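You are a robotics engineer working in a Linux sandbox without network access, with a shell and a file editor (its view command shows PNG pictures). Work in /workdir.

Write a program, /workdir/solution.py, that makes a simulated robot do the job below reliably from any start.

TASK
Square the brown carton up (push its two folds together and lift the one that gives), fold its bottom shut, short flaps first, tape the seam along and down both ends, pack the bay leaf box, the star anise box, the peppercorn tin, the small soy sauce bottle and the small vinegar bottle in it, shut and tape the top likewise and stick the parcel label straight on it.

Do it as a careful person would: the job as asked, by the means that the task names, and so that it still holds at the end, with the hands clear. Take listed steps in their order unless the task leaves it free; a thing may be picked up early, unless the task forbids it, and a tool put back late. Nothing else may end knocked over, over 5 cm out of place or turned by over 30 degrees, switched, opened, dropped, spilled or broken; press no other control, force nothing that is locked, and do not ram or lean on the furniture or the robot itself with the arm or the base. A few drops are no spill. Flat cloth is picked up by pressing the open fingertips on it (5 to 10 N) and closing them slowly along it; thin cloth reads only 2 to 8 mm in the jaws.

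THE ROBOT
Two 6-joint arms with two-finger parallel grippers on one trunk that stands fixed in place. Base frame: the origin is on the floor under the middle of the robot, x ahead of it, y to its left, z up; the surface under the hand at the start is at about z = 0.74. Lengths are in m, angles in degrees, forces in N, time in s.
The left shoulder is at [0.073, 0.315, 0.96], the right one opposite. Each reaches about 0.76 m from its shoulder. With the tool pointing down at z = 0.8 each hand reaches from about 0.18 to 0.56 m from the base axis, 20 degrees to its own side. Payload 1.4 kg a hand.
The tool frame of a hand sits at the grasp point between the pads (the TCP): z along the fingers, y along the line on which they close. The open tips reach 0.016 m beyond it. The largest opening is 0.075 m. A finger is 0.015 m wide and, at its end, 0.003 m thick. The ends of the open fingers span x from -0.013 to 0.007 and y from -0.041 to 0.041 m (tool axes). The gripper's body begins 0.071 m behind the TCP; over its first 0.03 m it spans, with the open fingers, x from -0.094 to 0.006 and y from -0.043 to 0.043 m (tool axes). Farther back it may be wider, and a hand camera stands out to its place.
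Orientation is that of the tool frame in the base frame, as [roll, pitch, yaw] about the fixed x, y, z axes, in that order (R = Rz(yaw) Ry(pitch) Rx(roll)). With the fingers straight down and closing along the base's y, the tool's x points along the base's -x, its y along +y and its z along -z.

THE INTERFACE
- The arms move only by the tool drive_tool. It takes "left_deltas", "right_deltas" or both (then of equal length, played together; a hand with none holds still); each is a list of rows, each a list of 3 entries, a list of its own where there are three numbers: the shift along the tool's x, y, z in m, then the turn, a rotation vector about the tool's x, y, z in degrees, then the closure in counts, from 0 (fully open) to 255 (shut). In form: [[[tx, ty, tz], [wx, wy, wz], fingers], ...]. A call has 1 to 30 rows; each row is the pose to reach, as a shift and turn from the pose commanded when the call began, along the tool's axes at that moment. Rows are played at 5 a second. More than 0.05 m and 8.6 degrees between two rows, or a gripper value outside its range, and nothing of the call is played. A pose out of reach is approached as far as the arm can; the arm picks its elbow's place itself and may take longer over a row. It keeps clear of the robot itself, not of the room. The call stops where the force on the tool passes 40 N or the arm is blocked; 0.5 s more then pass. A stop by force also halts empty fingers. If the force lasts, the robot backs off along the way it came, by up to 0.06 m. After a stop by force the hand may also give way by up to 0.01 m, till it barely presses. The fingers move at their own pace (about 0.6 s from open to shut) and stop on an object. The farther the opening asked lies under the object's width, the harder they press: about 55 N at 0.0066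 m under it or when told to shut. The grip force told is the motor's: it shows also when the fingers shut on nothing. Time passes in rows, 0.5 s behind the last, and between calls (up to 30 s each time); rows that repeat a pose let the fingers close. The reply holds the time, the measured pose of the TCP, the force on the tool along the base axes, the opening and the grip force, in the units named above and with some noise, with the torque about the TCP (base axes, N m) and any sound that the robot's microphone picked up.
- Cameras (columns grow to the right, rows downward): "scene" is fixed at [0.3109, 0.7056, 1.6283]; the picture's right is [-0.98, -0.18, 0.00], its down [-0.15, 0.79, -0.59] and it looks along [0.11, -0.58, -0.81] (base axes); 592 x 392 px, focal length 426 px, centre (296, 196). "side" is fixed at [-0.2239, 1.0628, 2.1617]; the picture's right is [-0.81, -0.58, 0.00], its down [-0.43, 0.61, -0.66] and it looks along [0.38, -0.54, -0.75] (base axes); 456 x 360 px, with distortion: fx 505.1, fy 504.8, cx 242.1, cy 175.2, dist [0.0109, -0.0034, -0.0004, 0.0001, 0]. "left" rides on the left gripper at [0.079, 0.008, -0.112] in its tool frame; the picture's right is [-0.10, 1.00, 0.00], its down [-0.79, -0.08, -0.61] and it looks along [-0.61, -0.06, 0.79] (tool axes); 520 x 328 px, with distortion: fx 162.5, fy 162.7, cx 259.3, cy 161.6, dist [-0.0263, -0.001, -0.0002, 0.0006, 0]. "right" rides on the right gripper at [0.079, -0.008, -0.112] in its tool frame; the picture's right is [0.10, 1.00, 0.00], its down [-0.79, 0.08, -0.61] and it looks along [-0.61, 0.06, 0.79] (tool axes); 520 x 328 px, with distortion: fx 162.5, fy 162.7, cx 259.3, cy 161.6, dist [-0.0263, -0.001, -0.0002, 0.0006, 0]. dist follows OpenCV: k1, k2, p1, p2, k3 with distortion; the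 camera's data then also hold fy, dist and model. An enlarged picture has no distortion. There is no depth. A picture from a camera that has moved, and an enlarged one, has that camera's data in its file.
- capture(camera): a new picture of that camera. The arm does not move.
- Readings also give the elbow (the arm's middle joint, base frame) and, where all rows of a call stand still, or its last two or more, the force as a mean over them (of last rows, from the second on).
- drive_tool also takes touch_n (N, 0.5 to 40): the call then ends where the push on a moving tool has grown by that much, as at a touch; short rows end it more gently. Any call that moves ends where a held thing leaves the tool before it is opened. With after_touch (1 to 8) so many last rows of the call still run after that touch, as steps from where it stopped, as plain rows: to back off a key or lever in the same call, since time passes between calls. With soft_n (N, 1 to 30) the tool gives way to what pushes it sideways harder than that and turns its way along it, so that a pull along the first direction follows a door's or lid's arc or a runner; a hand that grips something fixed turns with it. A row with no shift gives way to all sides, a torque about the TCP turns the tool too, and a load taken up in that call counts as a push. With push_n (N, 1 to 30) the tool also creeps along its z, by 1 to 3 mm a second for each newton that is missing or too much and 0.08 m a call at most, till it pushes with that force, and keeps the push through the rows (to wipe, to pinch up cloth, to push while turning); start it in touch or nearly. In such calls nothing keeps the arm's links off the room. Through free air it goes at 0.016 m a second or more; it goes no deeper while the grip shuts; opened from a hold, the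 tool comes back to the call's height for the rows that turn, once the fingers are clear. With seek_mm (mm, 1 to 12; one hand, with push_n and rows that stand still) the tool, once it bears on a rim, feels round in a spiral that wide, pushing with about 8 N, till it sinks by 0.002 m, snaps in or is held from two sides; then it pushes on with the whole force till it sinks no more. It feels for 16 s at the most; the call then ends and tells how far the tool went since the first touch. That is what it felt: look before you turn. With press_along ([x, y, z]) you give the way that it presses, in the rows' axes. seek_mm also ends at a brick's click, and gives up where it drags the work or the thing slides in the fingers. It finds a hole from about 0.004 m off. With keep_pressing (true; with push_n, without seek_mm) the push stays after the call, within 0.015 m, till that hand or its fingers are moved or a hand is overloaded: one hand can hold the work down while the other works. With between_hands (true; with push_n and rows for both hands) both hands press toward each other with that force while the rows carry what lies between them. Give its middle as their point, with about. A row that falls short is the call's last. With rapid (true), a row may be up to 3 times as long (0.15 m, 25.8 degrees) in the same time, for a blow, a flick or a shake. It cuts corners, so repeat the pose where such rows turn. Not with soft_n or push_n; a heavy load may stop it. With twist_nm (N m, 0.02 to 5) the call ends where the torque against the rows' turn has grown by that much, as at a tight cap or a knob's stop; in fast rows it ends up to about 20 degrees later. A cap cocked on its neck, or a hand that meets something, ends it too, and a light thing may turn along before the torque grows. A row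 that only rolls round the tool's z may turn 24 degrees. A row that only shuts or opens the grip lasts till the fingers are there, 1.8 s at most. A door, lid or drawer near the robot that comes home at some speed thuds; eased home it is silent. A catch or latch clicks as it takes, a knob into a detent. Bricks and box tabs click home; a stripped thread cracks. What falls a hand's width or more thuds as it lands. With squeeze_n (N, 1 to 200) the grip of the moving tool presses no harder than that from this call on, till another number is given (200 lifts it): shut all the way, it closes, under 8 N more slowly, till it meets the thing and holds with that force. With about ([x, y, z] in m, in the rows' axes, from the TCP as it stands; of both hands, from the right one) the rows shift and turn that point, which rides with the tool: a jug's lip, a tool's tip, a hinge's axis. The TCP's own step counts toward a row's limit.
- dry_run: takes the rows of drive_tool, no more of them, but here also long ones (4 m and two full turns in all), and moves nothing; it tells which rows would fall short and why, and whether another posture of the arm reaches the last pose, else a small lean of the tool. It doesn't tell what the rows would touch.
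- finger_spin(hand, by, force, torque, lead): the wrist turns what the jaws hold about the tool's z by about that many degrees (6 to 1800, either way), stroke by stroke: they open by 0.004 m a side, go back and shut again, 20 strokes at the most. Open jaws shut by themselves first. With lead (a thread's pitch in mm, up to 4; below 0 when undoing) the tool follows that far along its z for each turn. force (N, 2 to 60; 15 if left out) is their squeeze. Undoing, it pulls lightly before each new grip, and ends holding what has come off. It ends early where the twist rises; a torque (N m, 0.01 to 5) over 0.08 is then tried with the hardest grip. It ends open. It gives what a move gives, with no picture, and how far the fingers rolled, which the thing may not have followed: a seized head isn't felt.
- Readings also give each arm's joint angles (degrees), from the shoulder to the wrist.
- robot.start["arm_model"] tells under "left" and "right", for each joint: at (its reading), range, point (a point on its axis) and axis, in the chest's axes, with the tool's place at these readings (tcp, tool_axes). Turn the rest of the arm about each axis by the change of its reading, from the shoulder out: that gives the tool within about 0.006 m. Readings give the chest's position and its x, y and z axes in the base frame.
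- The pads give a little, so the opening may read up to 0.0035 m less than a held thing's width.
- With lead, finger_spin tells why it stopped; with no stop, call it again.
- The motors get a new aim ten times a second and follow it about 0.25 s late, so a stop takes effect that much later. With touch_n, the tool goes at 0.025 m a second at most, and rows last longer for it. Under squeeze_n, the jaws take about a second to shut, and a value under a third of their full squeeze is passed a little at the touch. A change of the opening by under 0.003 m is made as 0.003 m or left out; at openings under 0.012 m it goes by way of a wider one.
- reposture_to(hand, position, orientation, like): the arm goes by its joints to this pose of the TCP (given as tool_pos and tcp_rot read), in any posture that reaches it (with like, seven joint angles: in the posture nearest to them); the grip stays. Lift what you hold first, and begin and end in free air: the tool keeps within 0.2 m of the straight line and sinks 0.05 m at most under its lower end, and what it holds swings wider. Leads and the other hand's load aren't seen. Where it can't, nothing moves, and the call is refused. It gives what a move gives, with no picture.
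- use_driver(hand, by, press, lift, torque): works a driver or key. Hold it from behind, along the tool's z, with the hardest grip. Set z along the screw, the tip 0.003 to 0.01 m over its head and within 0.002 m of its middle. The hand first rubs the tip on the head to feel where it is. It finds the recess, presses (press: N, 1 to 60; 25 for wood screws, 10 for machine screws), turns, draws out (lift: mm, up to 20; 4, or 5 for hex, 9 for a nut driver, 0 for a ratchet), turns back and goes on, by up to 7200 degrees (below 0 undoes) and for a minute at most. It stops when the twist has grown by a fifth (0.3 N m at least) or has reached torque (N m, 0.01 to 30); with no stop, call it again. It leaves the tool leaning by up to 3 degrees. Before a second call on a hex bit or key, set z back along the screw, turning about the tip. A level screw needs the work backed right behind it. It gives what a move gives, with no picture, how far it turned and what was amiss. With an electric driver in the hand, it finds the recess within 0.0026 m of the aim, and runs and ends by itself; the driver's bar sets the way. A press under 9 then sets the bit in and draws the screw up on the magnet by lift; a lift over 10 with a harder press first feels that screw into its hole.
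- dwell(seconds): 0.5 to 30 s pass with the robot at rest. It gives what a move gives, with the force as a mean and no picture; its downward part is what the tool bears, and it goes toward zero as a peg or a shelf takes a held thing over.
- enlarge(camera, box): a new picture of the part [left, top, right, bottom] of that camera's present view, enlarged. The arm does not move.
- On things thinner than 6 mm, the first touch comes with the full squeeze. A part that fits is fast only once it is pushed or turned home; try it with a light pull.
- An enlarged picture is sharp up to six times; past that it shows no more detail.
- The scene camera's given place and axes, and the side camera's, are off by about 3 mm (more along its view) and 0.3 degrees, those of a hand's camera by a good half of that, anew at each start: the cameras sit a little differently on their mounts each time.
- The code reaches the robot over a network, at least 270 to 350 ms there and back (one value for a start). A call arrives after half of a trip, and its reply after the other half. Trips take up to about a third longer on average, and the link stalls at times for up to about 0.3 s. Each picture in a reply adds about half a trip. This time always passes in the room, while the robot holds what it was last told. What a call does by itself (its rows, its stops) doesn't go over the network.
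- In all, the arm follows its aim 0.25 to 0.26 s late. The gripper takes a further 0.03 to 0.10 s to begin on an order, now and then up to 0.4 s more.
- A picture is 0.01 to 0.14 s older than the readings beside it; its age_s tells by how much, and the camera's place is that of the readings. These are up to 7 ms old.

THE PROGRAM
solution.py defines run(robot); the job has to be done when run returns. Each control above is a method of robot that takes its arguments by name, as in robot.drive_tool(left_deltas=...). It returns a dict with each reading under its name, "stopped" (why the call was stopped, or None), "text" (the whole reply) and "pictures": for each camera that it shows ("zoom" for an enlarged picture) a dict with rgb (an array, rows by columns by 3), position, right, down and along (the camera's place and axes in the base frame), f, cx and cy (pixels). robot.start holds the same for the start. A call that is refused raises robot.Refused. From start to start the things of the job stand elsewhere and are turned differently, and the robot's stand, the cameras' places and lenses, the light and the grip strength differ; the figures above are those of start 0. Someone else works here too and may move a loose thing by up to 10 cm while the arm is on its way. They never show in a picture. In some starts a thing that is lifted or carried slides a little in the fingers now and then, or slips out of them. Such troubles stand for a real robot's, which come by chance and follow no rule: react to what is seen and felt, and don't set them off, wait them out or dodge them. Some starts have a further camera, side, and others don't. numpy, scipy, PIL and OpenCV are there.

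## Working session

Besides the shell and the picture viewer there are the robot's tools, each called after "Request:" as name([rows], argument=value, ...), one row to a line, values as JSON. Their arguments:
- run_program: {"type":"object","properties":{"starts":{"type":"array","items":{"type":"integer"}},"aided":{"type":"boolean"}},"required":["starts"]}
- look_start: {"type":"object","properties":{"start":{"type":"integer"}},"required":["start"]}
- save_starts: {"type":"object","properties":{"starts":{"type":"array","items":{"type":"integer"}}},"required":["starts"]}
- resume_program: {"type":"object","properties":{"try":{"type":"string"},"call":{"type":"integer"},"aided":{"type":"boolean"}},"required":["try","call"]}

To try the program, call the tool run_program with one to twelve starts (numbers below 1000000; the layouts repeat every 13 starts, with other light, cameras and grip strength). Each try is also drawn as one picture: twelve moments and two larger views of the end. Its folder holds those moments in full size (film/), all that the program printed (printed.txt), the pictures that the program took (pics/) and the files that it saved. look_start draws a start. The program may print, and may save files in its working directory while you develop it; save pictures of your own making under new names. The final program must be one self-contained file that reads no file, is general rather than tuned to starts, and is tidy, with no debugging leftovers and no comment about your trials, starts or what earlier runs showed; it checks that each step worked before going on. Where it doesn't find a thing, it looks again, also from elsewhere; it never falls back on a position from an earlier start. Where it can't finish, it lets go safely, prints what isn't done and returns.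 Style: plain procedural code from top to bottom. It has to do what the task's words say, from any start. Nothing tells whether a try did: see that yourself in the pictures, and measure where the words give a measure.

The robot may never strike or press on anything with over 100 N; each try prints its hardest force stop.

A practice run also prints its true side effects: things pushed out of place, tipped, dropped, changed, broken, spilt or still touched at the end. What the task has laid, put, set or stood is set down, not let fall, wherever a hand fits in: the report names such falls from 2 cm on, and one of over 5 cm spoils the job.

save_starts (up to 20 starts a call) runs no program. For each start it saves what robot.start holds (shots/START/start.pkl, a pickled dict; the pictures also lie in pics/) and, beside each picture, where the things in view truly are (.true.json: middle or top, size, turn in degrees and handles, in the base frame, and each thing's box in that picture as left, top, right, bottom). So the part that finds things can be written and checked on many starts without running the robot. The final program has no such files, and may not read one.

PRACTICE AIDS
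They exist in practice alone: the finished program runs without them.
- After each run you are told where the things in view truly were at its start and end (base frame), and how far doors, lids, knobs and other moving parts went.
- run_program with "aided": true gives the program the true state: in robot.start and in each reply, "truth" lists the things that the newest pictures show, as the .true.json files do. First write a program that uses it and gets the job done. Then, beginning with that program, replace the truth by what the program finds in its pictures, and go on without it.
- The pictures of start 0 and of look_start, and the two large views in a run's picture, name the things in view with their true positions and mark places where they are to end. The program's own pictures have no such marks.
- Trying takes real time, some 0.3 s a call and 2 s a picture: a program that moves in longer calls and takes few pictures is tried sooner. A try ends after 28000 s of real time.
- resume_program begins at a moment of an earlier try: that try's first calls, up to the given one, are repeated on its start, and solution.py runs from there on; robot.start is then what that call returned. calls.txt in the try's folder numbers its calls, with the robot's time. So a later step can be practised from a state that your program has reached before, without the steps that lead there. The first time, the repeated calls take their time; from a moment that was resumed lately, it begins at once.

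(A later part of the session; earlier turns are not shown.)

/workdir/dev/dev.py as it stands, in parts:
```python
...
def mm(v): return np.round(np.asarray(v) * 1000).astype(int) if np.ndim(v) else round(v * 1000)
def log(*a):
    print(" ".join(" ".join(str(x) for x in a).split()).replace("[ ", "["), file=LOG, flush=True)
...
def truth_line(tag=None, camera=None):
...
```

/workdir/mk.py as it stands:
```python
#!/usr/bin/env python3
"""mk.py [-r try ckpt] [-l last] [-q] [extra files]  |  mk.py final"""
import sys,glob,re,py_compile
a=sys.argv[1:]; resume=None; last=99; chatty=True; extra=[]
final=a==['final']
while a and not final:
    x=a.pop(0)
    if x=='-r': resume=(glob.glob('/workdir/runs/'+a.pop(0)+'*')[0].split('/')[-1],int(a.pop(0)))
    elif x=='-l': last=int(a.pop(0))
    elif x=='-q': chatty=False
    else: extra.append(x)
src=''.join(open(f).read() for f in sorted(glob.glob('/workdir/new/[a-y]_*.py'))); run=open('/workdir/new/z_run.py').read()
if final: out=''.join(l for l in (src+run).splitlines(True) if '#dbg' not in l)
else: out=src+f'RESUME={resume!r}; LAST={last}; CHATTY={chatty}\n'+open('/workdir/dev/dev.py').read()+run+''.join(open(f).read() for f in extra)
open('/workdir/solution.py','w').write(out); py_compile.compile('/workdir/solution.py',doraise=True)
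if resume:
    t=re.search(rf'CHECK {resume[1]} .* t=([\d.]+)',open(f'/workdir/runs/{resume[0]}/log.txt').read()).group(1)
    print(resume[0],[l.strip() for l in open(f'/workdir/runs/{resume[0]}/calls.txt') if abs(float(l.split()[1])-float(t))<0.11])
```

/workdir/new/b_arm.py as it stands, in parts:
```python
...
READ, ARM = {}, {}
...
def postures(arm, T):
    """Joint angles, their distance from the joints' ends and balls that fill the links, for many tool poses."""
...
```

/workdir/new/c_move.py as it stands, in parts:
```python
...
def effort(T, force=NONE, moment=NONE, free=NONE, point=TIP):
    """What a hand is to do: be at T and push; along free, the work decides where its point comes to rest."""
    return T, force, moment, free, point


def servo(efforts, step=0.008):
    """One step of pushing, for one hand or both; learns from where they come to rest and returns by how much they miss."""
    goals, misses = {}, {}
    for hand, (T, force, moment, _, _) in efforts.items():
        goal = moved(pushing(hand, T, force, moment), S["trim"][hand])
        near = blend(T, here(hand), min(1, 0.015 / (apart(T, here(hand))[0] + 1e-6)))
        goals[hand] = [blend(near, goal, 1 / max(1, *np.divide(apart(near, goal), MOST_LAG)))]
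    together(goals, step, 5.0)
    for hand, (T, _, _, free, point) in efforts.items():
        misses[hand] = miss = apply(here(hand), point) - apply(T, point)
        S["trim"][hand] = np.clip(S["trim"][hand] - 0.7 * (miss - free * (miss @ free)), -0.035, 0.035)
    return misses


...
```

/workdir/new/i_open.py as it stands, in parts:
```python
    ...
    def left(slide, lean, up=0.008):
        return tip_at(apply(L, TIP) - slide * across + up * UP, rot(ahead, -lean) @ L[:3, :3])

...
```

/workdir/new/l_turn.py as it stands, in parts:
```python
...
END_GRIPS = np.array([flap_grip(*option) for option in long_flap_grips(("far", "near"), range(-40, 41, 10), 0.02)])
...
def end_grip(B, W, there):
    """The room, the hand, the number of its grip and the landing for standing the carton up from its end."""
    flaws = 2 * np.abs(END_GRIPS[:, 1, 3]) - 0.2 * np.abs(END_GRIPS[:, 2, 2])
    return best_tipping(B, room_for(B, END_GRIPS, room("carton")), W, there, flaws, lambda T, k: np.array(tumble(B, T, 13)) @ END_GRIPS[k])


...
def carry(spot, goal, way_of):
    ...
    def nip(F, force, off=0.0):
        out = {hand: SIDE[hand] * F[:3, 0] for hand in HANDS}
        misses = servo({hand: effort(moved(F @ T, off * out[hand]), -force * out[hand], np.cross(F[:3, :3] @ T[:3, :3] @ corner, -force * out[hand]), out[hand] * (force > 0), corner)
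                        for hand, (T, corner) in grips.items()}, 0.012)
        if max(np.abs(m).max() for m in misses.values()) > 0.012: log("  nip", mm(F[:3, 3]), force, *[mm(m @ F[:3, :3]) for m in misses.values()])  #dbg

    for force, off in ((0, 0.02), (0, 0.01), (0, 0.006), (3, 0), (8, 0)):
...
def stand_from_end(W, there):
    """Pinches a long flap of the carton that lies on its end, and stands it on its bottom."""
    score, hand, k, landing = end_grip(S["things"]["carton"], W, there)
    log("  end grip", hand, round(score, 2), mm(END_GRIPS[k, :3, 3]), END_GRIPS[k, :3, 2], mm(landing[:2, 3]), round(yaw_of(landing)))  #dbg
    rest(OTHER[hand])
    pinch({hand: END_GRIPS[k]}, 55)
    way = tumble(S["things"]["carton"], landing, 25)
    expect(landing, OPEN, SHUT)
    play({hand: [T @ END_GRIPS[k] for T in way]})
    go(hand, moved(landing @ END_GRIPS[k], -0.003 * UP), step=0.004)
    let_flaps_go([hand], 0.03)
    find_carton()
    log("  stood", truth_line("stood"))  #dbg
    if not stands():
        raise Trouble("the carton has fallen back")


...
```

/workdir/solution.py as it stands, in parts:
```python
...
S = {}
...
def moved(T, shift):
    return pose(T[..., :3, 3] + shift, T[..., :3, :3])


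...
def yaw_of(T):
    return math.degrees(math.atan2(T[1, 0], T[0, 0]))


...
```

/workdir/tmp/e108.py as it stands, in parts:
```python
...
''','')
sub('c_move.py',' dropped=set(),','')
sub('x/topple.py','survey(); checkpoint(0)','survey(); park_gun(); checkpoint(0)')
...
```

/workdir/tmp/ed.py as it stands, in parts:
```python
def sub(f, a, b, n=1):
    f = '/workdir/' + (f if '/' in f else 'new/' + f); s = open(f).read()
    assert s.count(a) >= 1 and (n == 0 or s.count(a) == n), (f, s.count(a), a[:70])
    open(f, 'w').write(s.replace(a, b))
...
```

```bash
cd /workdir && cat new/i_open.py; grep -n '"shear"\|shear=\|"survey"\|survey=\|"middle"\|middle=' new/*.py dev/dev.py | cut -c1-170
```

```text
# ---------------------------------------------------------------- squaring the carton up and standing it up

FOLD_AXES = {"left": aim([0.25, -0.25, -1], [0, 1, -0.25]), "right": aim([0.3, 0.65, -1], [0, 1, 0.65])}
OUTSIDE = {"left": 0.132, "right": -0.287}


def beside_fold(hand, y, z):
    return S["things"]["carton"] @ tip_at([S["on fold"], y, z], FOLD_AXES[hand])


def room_at_folds(shift, x):
    """The room that the hands have at the folds, at x along them, if the flat carton is shifted to the right."""
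    C, blocks = S["things"]["carton"], room("carton")[1:]
    return min(0.7, *[ease(hand, C @ tip_at([x, y - shift, 0], FOLD_AXES[hand])[None], blocks, spare=0.03, touch=0)[0] for hand, y in OUTSIDE.items()])


def draw_aside(shift):
    """Presses the right fingertips on the flat carton and draws it to the right."""
    S["on fold"] = 0.0
    travel("right", beside_fold("right", -0.19, 0.045), room(), 0.0)
    if look_again("carton"):
        C = S["things"]["carton"]
        for y, z, force in [(0, 0.02, 0), (0, 0.006, 3)] + [(y, 0.006, 6) for y in np.linspace(0, shift, 5)] + [(shift, 0.045, 0)]:
            miss = servo({"right": effort(beside_fold("right", -0.19 - y, z), -force * (UP + 0.4 * (y > 0) * C[:3, 1]), free=UP * (force > 0))})
            log("  draw", mm(y), force, mm(miss["right"]))  #dbg
        S["things"]["carton"] = C @ pose(-shift * Y)
        look_again("carton")


def come_to_folds():
    """Takes the shut fingertips to just over the table beside both folds; the carton is first drawn off things that stand too near."""
    options = list(itertools.product(np.arange(0, 0.11, 0.01), (-0.012, 0.0, -0.02, 0.012, 0.02)))
    for _ in range(6):
        shift, S["on fold"] = max(options, key=lambda option: room_at_folds(*option) - option[0] - 0.25 * (option[0] > 0))
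        log("  folds", shift, S["on fold"], round(room_at_folds(shift, S["on fold"]), 2))  #dbg
        if shift:
            draw_aside(shift)
            continue
        for hand in ("right", "left"):
            travel(hand, beside_fold(hand, OUTSIDE[hand], 0.045), room(), 0.0)
        if look_again("carton"):
            return
    raise Trouble("the hands do not get to the carton's folds")


def feel_table():
    """Rests the fingertips on the table beside both folds, and puts the arms' measure right by it; returns how high the tips read."""
    come_to_folds()
    for z in (-0.012, -0.022, -0.032):
        together({hand: [beside_fold(hand, OUTSIDE[hand], z)] for hand in HANDS}, 0.008)
        if all(tip_of(hand)[2] > TABLE + z + 0.008 for hand in HANDS):
            break
    together({hand: [beside_fold(hand, OUTSIDE[hand], tip_of(hand)[2] - TABLE - 0.006)] for hand in HANDS}, 0.008)
    log("  touched", z, *[mm(tip_height(here(hand)) - TABLE) for hand in HANDS])  #dbg
    solve_flaws(*S["survey"], [(hand, read_pose(hand), TABLE) for hand in HANDS])
    S["told"] = {hand: truly(hand, S["sent"][hand]) for hand in HANDS}
    pictures = [dict(picture, T=camera_pose(picture)) for picture in S["last seen in"]]
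    S["things"]["carton"] = search("carton", pictures, S["things"]["carton"][:3, 3], 0.02)[0]
    return {hand: tip_of(hand)[2] - TABLE for hand in HANDS}


def keep_heights(heights, shifts=dict.fromkeys(HANDS, NONE), tries=1):
    """Shifts the hands and brings their fingertips to these heights above the table."""
    for _ in range(tries):
        misses = {hand: TABLE + heights[hand] - tip_of(hand)[2] for hand in HANDS}
        if tries > 1 and max(map(abs, misses.values())) < 0.0005:
            break
        together({hand: [moved(told(hand), shifts[hand] + misses[hand] * UP)] for hand in HANDS}, 0.005)


def fold_arc(R, angle):
    """The right tool, which met the flat carton's fold at R, where that fold is when the walls have opened by an angle."""
    C = S["things"]["carton"]
    shift = 0.15 * (1 - cos(angle)) * C[:3, 1] + (0.15 * sin(angle) - 0.017 * angle / 90) * UP
    return pose(R[:3, 3] + shift, rot(C[:3, 0], 0.3 * min(angle, 70)) @ R[:3, :3])


def break_fold(ground, height, force):
    """Pushes the folds together, the right one at a height, and lifts that one; tells how it went and where both tools met the folds."""
    across, heights = S["things"]["carton"][:3, 1], {"left": ground["left"] - 0.0005, "right": ground["right"] + height}
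    together({"left": [beside_fold("left", 0.128, heights["left"])], "right": [beside_fold("right", -0.28, heights["right"])]}, 0.008)
    keep_heights(heights, tries=6)
    for _ in range(4):
        keep_heights(heights, {"left": -0.006 * across, "right": 0.008 * across})
    keep_heights(heights, tries=5)
    L, R = here("left"), here("right")

    def span():
        return np.linalg.norm(tip_of("left") - tip_of("right"))

    def squeeze(angle, push):
        together({"left": [pushing("left", L, -0.85 * push * across - 2 * UP)], "right": [pushing("right", fold_arc(R, angle), push * (across - 0.05 * UP))]}, 0.008)
        log("  squeeze", angle, push, mm(tip_of("right") - apply(R, TIP)), mm(tip_of("left") - apply(L, TIP)), "span", mm(span()), truth_line())  #dbg

    log("  at folds", *[mm(apply(inv(S["things"]["carton"]), tip_of(hand))) for hand in HANDS], "want", mm(heights["right"]), "span", mm(span()))  #dbg
    squeeze(0, 7)
    flat = span()
    outcome = "over" if flat < 0.354 else None
    for angle, push in ((7, 12), (10, force), (22, 0.8 * force), (34, 8)):
        if outcome is None:
            squeeze(angle, push)
            outcome = "over" if flat - span() > 0.01 + angle / 2000 else None
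    if outcome is None and flat - span() > 0.0065:
        return "open", L, R
    R = moved(R, 0.02 * UP * (outcome == "over"))
    together({"left": [pushing("left", L, -4 * across - 2 * UP)], "right": [pushing("right", R, 3 * across)]}, 0.008)
    together({"left": [L, beside_fold("left", OUTSIDE["left"], 0.02)], "right": [R, beside_fold("right", OUTSIDE["right"], 0.025)]}, 0.008)
    return outcome, L, R


def lean_over(L, R):
    """Opens the walls on and leans them far over the other way, until their creases keep them square.

    The left hand leans out of their way, off the table, where it would stick; the carton slides to the right as far as that hand needs room."""
    C = S["things"]["carton"]
    ahead, across = C[:3, 0], C[:3, 1]
    way_back = 0.003 * np.arange(11)[:, None] * (across + 1.5 * UP)

    def left(slide, lean, up=0.008):
        return tip_at(apply(L, TIP) - slide * across + up * UP, rot(ahead, -lean) @ L[:3, :3])

    def right(slide, angle):
        return moved(fold_arc(R, angle), -slide * across), max(3, 8 - angle / 20) * rot(ahead, -24) @ across

    blocks = room("carton")[1:]
    slide = max(np.arange(0, 0.13, 0.01), key=lambda s: min(0.7, *ease("left", moved(left(s, 40, 0), way_back), blocks, spare=0.04, touch=0)) - s)
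    play({"right": [pushing("right", *right(0, angle)) for angle in np.linspace(37, 56, 7)]})
    steps = [(s, 0) for s in np.linspace(0, slide, math.ceil(slide / 0.025) + 1)] + [(slide, lean) for lean in (13, 27, 40)]
    for s, lean in steps:
        S["trim"]["right"] = NONE
        miss = servo({"left": effort(left(s, lean), -4 * across), "right": effort(*right(s, 56))})
        log("  slide", mm(s), lean, mm(miss["left"]), mm(miss["right"]), truth_line())  #dbg
    servo({"left": effort(left(slide, 40, 0), -4 * across - 3 * UP)})
    play({"right": [pushing("right", *right(slide, angle)) for angle in np.linspace(59, 122, 20)]})
    log("  over", mm(slide), mm(tip_of("right") - apply(right(slide, 122)[0], TIP)), mm(tip_of("left") - apply(left(slide, 40, 0), TIP)), truth_line("over"))  #dbg
    S["things"]["carton"] = tipped((tip_of("left") - S["on fold"] * ahead - 0.113 * across)[:2], yaw_of(C), 0)
    S["upper"], S["lower"] = dict(OPEN), dict(OPEN)
    for _ in range(4):
        wait(30)
    play({"right": [moved(here("right"), s * (0.08 * UP - 0.1 * across)) for s in np.linspace(0, 1, 12)], "left": list(moved(here("left"), way_back))})


def square_up():
    if not S["upper"]:
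        ground, height, force = feel_table(), 0.0085, 18
        for _ in range(12):
            outcome, L, R = break_fold(ground, height, force)
            if outcome == "open":
                break
            height, force = (height - 0.0014, force) if outcome == "over" else (height + 0.0009, 21)
            look_again("carton")
        else:
            raise Trouble("the carton does not open")
        lean_over(L, R)
    find_carton()
    log("  square", truth_line("square"))  #dbg
    if abs(S["shear"]) > 22:
        raise Trouble("the carton does not stay square")


def long_flap_grips(names, slants, deep):
    """Ways to pinch the open carton's long flaps with the fingers clear of the other flaps and the gripper's body clear of all, as arguments for flap_grip."""
    own = hand_balls(0.045)

    def clear(option, balls, but):
        return (gaps(apply(flap_grip(*option), balls[:, :3]), carton_blocks(pose(), OPEN, SHUT, but)) - balls[:, 3]).min()

    options = itertools.product(names, [0], np.arange(-0.06, 0.07, 0.02), slants, (1, -1), [deep])
    return [option for option in options if clear(option, own, option[:1]) > 0.02 and clear(option, own[own[:, 2] < -0.07], ()) > 0.006]


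def room_for(B, grips, blocks):
    """The room that each hand has for each of some grips on the carton at B."""
    return np.array([np.minimum(*[ease(hand, T, blocks, (), 0.045) for T in (B @ grips, backed(B @ grips, 0.06))]) for hand in HANDS])


def landings(height, grips):
    """Places from which the standing carton can be slid on, and the room that the hands have there for some grips."""
    W, score, _ = good_places(SLIDING_NEEDS, height, np.arange(-15, 46, 15), 0.04)
    score = np.minimum(score, [between_arms(T) for T in W])
    W = W[score > min(0.7, score.max() - 0.1)]
    return W, np.array([room_for(T, grips, room("carton")) for T in W])


def best_tipping(B, first, W, there, flaws, way_of):
    """The room, the hand, the grip's number and the landing for tipping the carton up from B; way_of gives the tool's poses for a landing and a grip."""
    score, blocks, choices = np.minimum(there, first), room("carton"), []
    flaws = flaws + 0.4 * np.linalg.norm(W[:, :2, 3] - B[:2, 3], axis=1)[:, None, None]
    for w, h, k in zip(*np.unravel_index(np.argsort(flaws - np.minimum(score, 0.8), None)[:60:3], score.shape)):
        least = min(score[w, h, k], ease(HANDS[h], way_of(W[w], k), blocks).min())
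        choices.append((min(least, 0.8) - flaws[w, 0, k], least, HANDS[h], k, W[w]))
    return max(choices, key=lambda choice: choice[0])[1:]


def hooking(B, W, option, tilt, tips):
    """Poses of a tool that comes at the lying carton's highest flap with a tilt, lifts it until the two are in line, and tips the carton up to W."""
    yaw, path = math.degrees(math.atan2(-B[1, 2], -B[0, 2])), []
    for tip in tips:
        pivot, share = B[:2, 3] - B[:2, 2] * (ON_FLAPS * (1 - cos(tip)) + ON_SIDE * sin(tip)), ramp(tip, tilt, 90)
        share = share * share * (3 - 2 * share)
        carton = tipped(pivot + share * (W[:2, 3] - pivot), yaw + share * (yaw_of(W) - yaw), tip, 0.012 * min(1, 5 * share))
        path.append(carton @ flap_grip(*option, max(tilt - tip, 0)))


def stand_up():
    """Hooks the lying carton's highest flap and stands the carton on the flaps of its other end."""
    options = [(option, tilt) for option in long_flap_grips(["far"], range(-60, 61, 15), 0.014) for tilt in (20, 30, 40)]
    flaws = np.array([tilt / 150 + 2 * abs(option[2]) + abs(option[3]) / 400 for option, tilt in options])
    W, there = landings(ON_FLAPS, np.array([flap_grip(*option) for option, _ in options]))
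    for _ in range(5):
        B = S["things"]["carton"]
        first = room_for(B, np.array([flap_grip(*option, tilt) for option, tilt in options]), room("far"))
        score, hand, k, landing = best_tipping(B, first, W, there, flaws, lambda T, k: hooking(B, T, *options[k], (30, 45, 60, 75, 90)))
        option, tilt = options[k]
        log("  stand-up", hand, np.round(option[2:], 2), tilt, mm(landing[:2, 3]), round(yaw_of(landing)), round(score, 2))  #dbg
        rest(OTHER[hand])
        travel(hand, backed(B @ flap_grip(*option, tilt), 0.06), room(), 0.05)
        if find_carton():
            break
    B = S["things"]["carton"]
    settle(hand, backed(B @ flap_grip(*option, tilt), 0.06))
    go(hand, told(hand) @ pose([0, 0, 0.06]), step=0.012)
    log("  at flap", mm(tip_of(hand) - apply(B @ flap_grip(*option, tilt), TIP)), truth_line("at flap"))  #dbg
    for tip in range(10, tilt + 1, 10):
        S["opening"][hand] = 0.012 + 0.04 * sin(tilt - tip) / cos(tilt - tip)
        go(hand, *hooking(B, landing, option, tilt, (tip - 5, tip)), step=0.012)
    jaws(hand, 0.0, squeeze_n=20)
    log("  hooked", width(hand), truth_line("hooked"))  #dbg
    if not 0.0015 < width(hand) < 0.006:
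        raise Trouble("the carton's flap was missed")
    expect(landing, OPEN, OPEN)
    play({hand: list(hooking(B, landing, option, tilt, np.linspace(tilt, 90, 22)[1:]))})
    go(hand, moved(told(hand), -0.014 * UP), step=0.004)
    let_flaps_go([hand], 0.03)
    log("  stood", truth_line("stood"))  #dbg


def stand_on_flaps():
    if not stands():
        stand_up()
        find_carton()
    if not stands():
        raise Trouble("the carton has fallen back")


new/d_see.py:54:def look(camera, middle=None, radius=0.2):
new/e_things.py:27:def turned(profile, middle=NONE, step=0.004):
new/g_room.py:106:    S.update(survey=([{key: picture[key] for key in ("camera", "given", "read")} for picture in pictures], rows), upper=None, lower=None)
new/g_room.py:111:    record("survey", pictures)  #dbg
new/g_sight.py:99:            S.update(shear=shear, upper=upper, lower=lower, other_ways=[])
new/h_gun.py:60:    aside = np.linalg.norm(balls[..., :2] - [0.46, S.setdefault("middle", C[1, 3] - 0.08)], axis=2).min(1)
new/i_open.py:55:    solve_flaws(*S["survey"], [(hand, read_pose(hand), TABLE) for hand in HANDS])
new/i_open.py:157:    if abs(S["shear"]) > 22:
```

```bash
cd /workdir && sed -n '1,44p;68,400p' new/j_flaps.py; grep -n "def ease" -A16 new/b_arm.py
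```

```text
# ---------------------------------------------------------------- folding the flaps

SHORT_GRIPS = {hand: flap_grip(hand, 0, 0, -30 * SIDE[hand], SIDE[hand], 0.015) for hand in HANDS}
SLIDING_NEEDS = [(hand, T, 0.045, None) for hand in HANDS for T in (SHORT_GRIPS[hand], backed(SHORT_GRIPS[hand], 0.06))]
PAD_GAP = 0.04


def pad_pose(hand, angle, off=0.001):
    """The tool, in the carton's frame, with the pad of its outer finger on the short flap of its side."""
    s = SIDE[hand]
    lean = np.interp(angle, [95, 145], [22, 8]) if hand == "left" else 34
    R = aim([0.13, -s * sin(lean), -cos(lean)], Y)
    place = apply(flap_frame(hand, angle), [-0.028 * s, CARD + off, np.interp(angle, [90, 140], [0.053, 0.043])])
    return tip_at(place, R, TIP + s * PAD_GAP / 2 * Y)


def corner_grip(name, angle, slant):
    """The left hand, in the carton's frame, pinching a long flap at its left corner."""
    s = 1 if name == "near" else -1
    return flap_grip(name, angle, 0.092 * s, slant * s, -s, 0.02)


def between_arms(B):
    """The room between the arms when they pinch the short flaps of the carton at B."""
    return min(ease("left", backed(B @ SHORT_GRIPS["left"], back)[None], (), outline("right", backed(B @ SHORT_GRIPS["right"], back)), 0.045)[0] for back in (0, 0.06))


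def good_places(needs, height, yaws, step, avoid=(), leftmost=0.21):
    """Places for the standing carton that leave room for tool poses in its frame, each as (hand, pose or a choice of poses, opening, load).

    Returns them with the least and the mean of that room."""
    near, blocks = S["edges"][0] - 0.04 * (height == ON_BOTTOM), room("carton")
    B = flat_poses(lattice((0.34, -0.16), (0.55, leftmost), step, yaws), TABLE + height)
    rim = np.vstack([np.linspace([s * 0.08, -0.115, 0], [s * 0.08, 0.115, 0], 7) for s in (-1, 0, 1)]) + (0.012 - height) * UP
    rim = B[:, None, :3, 3] + rim @ B[:, :3, :3].transpose(0, 2, 1)
    score = np.minimum((rim[..., 0].min(1) - near) / 0.025, np.minimum(gaps(rim, blocks[1:] + list(avoid)).min(1) / 0.04, 1))
    total = score.copy()
    for hand, T, opening, load in needs:
        B, score, total = (v[score >= min(0.15, score.max())] for v in (B, score, total))
        own = np.max([ease(hand, B @ one, blocks, (), opening, load) for one in T.reshape(-1, 4, 4)], 0)
        score, total = np.minimum(score, own), total + own
    return B, score, total / (1 + len(needs))



def pinch(grips, squeeze):
    """Grips flaps of the standing carton, given for each hand as the tool's pose in the carton's frame."""
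    for _ in range(5):
        for hand, grip in grips.items():
            T = backed(S["things"]["carton"] @ grip, 0.06)
            if len(grips) > 1 and hand == "left" and ease(hand, T[None], (), other_arm(hand), 0.045, spare=0.05)[0] < ease(hand, T[None], ())[0]:
                rest("right")
            travel(hand, T, room(), 0.045)
        if not find_carton(grips):
            continue
        goals = {hand: S["things"]["carton"] @ grip for hand, grip in grips.items()}
        together({hand: [backed(T, 0.045), backed(T, 0.004)] for hand, T in goals.items()}, 0.012)
        for hand, T in goals.items():
            settle(hand, T, 4)
        S["opening"].update(dict.fromkeys(grips, 0.0))
        play({hand: [told(hand)] * 2 for hand in grips}, squeeze_n=squeeze)
        log("  pinch", *[(hand, width(hand), mm(tip_of(hand) - apply(T, TIP))) for hand, T in goals.items()], truth_line())  #dbg
        if all(0.0015 < width(hand) < 0.006 for hand in grips):
            return
        let_flaps_go(grips, 0.045)
    raise Trouble("a flap of the carton could not be gripped")


def let_flaps_go(hands, opening, back=0.06):
    S["opening"].update(dict.fromkeys(hands, opening))
    play({hand: [told(hand)] * 2 for hand in hands})
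    together({hand: [backed(told(hand), back)] for hand in hands}, 0.015)


def slide_to(W):
    """Pinches both short flaps, which squares the open carton, and slides it to W."""
    pinch(SHORT_GRIPS, 30)
    for T in line(S["things"]["carton"], W, 0.02, 5.0) + [W]:
        servo({hand: effort(T @ SHORT_GRIPS[hand], -1.5 * UP, free=UP) for hand in HANDS})
    S["things"]["carton"] = W
    log("  placed", mm(W[:3, 3]), round(yaw_of(W)), truth_line("placed"))  #dbg


def push_short_flap(hand, angles, held):
    """Folds the short flap that a hand pinches with the pad of its outer finger, while the other hand holds the carton at the pose held."""
    B = S["things"]["carton"]
    jaws(hand, PAD_GAP)
    go(hand, B @ pad_pose(hand, 0, 0.019), step=0.012)
    S["trim"][hand] = NONE
    for angle in angles:
        force = -np.interp(angle, [0, 12, 40, 75, 100, 140], [0, 1.5, 6.5, 6.5, 5, 5.5]) * (B @ flap_frame(hand, angle))[:3, 1]
        misses = servo({hand: effort(B @ pad_pose(hand, angle), force), OTHER[hand]: effort(held, -2 * UP - force * (X + Y), free=UP)})
        if angle in (48, angles[-1]): log("  push", hand, angle, *[mm(m) for m in misses.values()], truth_line())  #dbg
    S["upper"][hand] = 90


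def pinch_long_flap(name):
    """Pinches a long flap at its left corner; returns the tool's pose in that flap's frame."""
    grip = corner_grip(name, S["upper"][name], S["slant"])
    pinch({"left": grip}, 55)
    B, F = S["things"]["carton"], flap_frame(name, S["upper"][name])
    miss = (B @ F)[:3, :3].T @ (here("left")[:3, 3] - (B @ grip)[:3, 3])
    S["things"]["carton"] = moved(B, miss[1] * (B @ F)[:3, 1] * (X + Y))
    return moved(inv(F) @ grip, miss * (X + UP))


def drag(name, grip, W):
    """Slides the carton to W by the long flap that the left hand pinches, and lets that go."""
    play({"left": [T @ flap_frame(name, S["upper"][name]) @ grip for T in line(S["things"]["carton"], W, 0.008, 2.5)]})
    S["things"]["carton"] = W
    let_flaps_go(["left"], 0.025, 0.038)
    go("left", moved(told("left"), 0.045 * UP), step=0.015)


def roll_long_flap(name, grip, angles, most=0):
    """Turns the long flap that the left hand pinches through angles, pressing the carton down; most is how far it has been bent before."""
    path = []
    for angle in angles:
        most, F = max(most, angle), S["things"]["carton"] @ flap_frame(name, angle)
        moment = max(0, min(0.4, 0.015 * most) - 0.0125 * (most - angle))
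        path.append(pushing("left", F @ grip, -18 * moment * UP, F[:3, 0] * moment * (1 - 18 * grip[2, 3] * sin(angle))))
    play({"left": path})
    log("  roll", name, angle, mm(here("left")[:3, 3] - (F @ grip)[:3, 3]), rotvec((F @ grip)[:3, :3].T @ here("left")[:3, :3]).round(), truth_line())  #dbg
    S["upper"][name] = angle


def crease_long_flap(name, grip, start):
    roll_long_flap(name, grip, np.arange(start, 81, 2.5))
    wait(10)
    roll_long_flap(name, grip, np.arange(76, 45, -3), 80)


def fold_left_flap(W):
    """Squares the carton at W and bends its left short flap so far that it stays flat; the right hand keeps hold of the other."""
    slide_to(W)
    push_short_flap("left", (0, 12, 24, 36, 48, 62, 76, 90, 105, 120, 134, 146, 150), W @ SHORT_GRIPS["right"])
    wait(12)
    together({"left": [W @ pad_pose("left", angle) for angle in (120, 95, 70)] + [backed(W @ pad_pose("left", 70), 0.06)],
              "right": [W @ SHORT_GRIPS["right"]]}, 0.015)


def fold_right_flap():
    """Holds the right short flap down until the far flap is over it, and creases that one."""
    grip = pinch_long_flap("far")
    push_short_flap("right", (0, 12, 24, 36, 48, 62, 76, 90, 100), S["things"]["carton"] @ flap_frame("far", 0) @ grip)
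    roll_long_flap("far", grip, np.arange(2.5, 46, 2.5))
    go("right", backed(told("right"), 0.09), step=0.015)
    rest("right")
    crease_long_flap("far", grip, 47.5)
    let_flaps_go(["left"], 0.025)


def fold_flaps(height):
    """Folds the standing carton's upper short flaps in and creases the long ones, which stay half shut, and takes it to where it is taped."""
    W = folding_place(height)
    S["taping place"] = taping_place(height)
    if not S["upper"]["left"]:
        fold_left_flap(W)
    elif not S["upper"]["right"]:
        pinch({"right": SHORT_GRIPS["right"]}, 30)
    if not S["upper"]["right"]:
        fold_right_flap()
    grip = pinch_long_flap("near")
    crease_long_flap("near", grip, S["upper"]["near"] + 2.5)
    drag("near", grip, S["taping place"])
    log("  folded", truth_line("folded"))  #dbg


123:def ease(hand, T, blocks, balls=(), opening=0.0, load=None, spare=0.02, touch=0.022):
124-    """How freely an arm takes each of many tool poses: 1 with room to spare, 0 at a joint's end or a touch.
125-
126-    The fingertips may come as near as they like, by the measure of touch; load holds balls for what is in the hand."""
127-    q, room, links = postures(ARM[hand], T)
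128-    score = np.minimum(np.minimum(room / 14, 0.55 + room / 90), 1)
129-    fit = np.flatnonzero(score > -0.5)
130-    own = hand_balls(opening)
131-    radii = own[:, 3] - np.clip(touch - 0.25 * np.hypot(own[:, 0] - TIP[0], own[:, 2] - TIP[2]), 0, 1)
132-    if load is not None:
133-        own, radii = np.vstack([own, load]), np.r_[radii, load[:, 3]]
134-    middles = np.concatenate([T[fit, None, :3, 3] + own[:, :3] @ T[fit, :3, :3].transpose(0, 2, 1), links[fit]], 1)
135-    clear = (gaps(middles, list(blocks) + TRUNK) - np.r_[radii, LINK_RADII]).min(1)
136-    for ball in balls:
137-        clear = np.minimum(clear, (np.linalg.norm(middles - ball[:3], axis=2) - np.r_[own[:, 3] + 0.005, LINK_BERTHS]).min(1) - ball[3])
138-    score[fit] = np.minimum(score[fit], clear / spare)
139-    return score
```

```bash
cd /workdir && cat > tmp/e32.py <<'E'
from ed import *
sub('i_open.py','            miss = servo({"right": effort(beside_fold','            servo({"right": effort(beside_fold')
sub('i_open.py','''            log("  draw", mm(y), force, mm(miss["right"]))  #dbg\n''','')
sub('i_open.py','        miss = servo({"left": effort(left(s, lean)','        servo({"left": effort(left(s, lean)')
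sub('i_open.py','''        log("  slide", mm(s), lean, mm(miss["left"]), mm(miss["right"]), truth_line())  #dbg\n''','')
sub('i_open.py','        score, hand, k, landing = best_tipping','        _, hand, k, landing = best_tipping')
sub('i_open.py','round(yaw_of(landing)), round(score, 2))  #dbg','round(yaw_of(landing)), round(_, 2))  #dbg')
sub('j_flaps.py','        misses = servo({hand: effort(B @ pad_pose','        servo({hand: effort(B @ pad_pose')
sub('j_flaps.py','*[mm(m) for m in misses.values()], truth_line())','*[mm(m) for m in D["misses"].values()], truth_line())')
sub('l_turn.py','''        misses = servo({hand: effort(moved(F @ T, off * out[hand]), -force * out[hand], np.cross(F[:3, :3] @ T[:3, :3] @ corner, -force * out[hand]), out[hand] * (force > 0), corner)
                        for hand, (T, corner) in grips.items()}, 0.012)
''','''        servo({hand: effort(moved(F @ T, off * out[hand]), -force * out[hand], np.cross(F[:3, :3] @ T[:3, :3] @ corner, -force * out[hand]), out[hand] * (force > 0), corner)
               for hand, (T, corner) in grips.items()}, 0.012)
        misses = D["misses"]  #dbg
''')
sub('l_turn.py','    score, hand, k, landing = end_grip(S["things"]','    _, hand, k, landing = end_grip(S["things"]')
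sub('l_turn.py','hand, round(score, 2), mm(END_GRIPS','hand, round(_, 2), mm(END_GRIPS')
sub('b_arm.py','    q, room, links = postures(ARM[hand], T)\n    score','    _, room, links = postures(ARM[hand], T)\n    score')
sub('c_move.py','    return misses\n','    D["misses"] = misses  #dbg\n    return misses\n')
E
cd tmp && python3 e32.py && cd .. && ./mk.py final && sed -n 1,32p solution.py | cut -c1-200; grep -n "  # \|^#" solution.py | cut -c1-190; awk 'length>180{print NR": "length}' solution.py; grep -n "^$" solution.py | awk -F: 'p2==$1-2&&p==$1-1{print "3 blank at "$1}{p2=p;p=$1}'; tail -c 200 solution.py
```

```text
"""Squares up a carton, tapes its bottom, packs five goods in it, tapes its top and labels it."""
import contextlib
import itertools
import math
import re

import cv2
import numpy as np
from scipy.spatial.transform import Rotation as Rot

HANDS = ("left", "right")
SIDE = {"left": 1, "right": -1}
OTHER = {"left": "right", "right": "left"}
X, Y, UP = np.eye(3)
NONE = np.zeros(3)
TABLE = 0.74
S = {}


class Trouble(Exception):
    """A step that did not work."""


class FellShort(Trouble):
    """A move that the robot did not take to its end."""


# ---------------------------------------------------------------- poses

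def unit(v):
    v = np.asarray(v, float)
    return v / np.linalg.norm(v, axis=-1, keepdims=True)
28:# ---------------------------------------------------------------- poses
126:# ---------------------------------------------------------------- the arms and the room they need
191:LINK_BERTHS = LINK_RADII + np.array([0.005] * 5 + [0.03] + [0.005] * 4 + [0.01, 0.025, 0.015, 0.005])  # what the robot keeps between its arms
305:# ---------------------------------------------------------------- moving
308:MOST_LAG = (0.1, 18.0)  # a tool that stays farther behind its command counts as blocked
531:# ---------------------------------------------------------------- pictures
629:# ---------------------------------------------------------------- measuring the arms
749:# ---------------------------------------------------------------- finding the coloured things
941:# ---------------------------------------------------------------- the table and the flat carton, seen from above
996:# ---------------------------------------------------------------- the shapes of carton and tape gun
1060:# ---------------------------------------------------------------- the room
1209:# ---------------------------------------------------------------- finding the squared carton by its edges
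1328:# ---------------------------------------------------------------- taking the tape gun and laying it down
1414:# ---------------------------------------------------------------- squaring the carton up and standing it up
1648:# ---------------------------------------------------------------- folding the flaps
1833:# ---------------------------------------------------------------- taping a seam
2003:# ---------------------------------------------------------------- turning the carton over
2145:# ---------------------------------------------------------------- packing
2347:# ---------------------------------------------------------------- the label
2529:# ---------------------------------------------------------------- the job
1388: 182
2275: 191
(STEPS):
        if not attempt(what, step):
            print("Not done: " + "; ".join(what for what, _ in STEPS[n:]) + ".")
            return
    print("The carton is packed, taped and labelled.")
```

```bash
cd /workdir && ./mk.py -q >/dev/null && OMP_NUM_THREADS=1 timeout 500 python3 tmp/fake.py 4 2>&1 | tail -8 | cut -c1-160; ./mk.py final && cp solution.py final_v1.py && md5sum solution.py
```

```text
== layout 4 
 7 t=235 n=136 cpu=4 staging room 0.85 | staging [382 425] | staging room 0.84 | staging [407 475]
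     ! take_good 0.07 left 3/4 q=[ 0. 54. 80.  8. 73. -21.] room=50 block6:1@[ 3 38 14] block7:10@[-47 44 -29] block3:62@[ -9 -38 14]
4360983ef0d5e197fe35f1f45ce4bb15  solution.py
```

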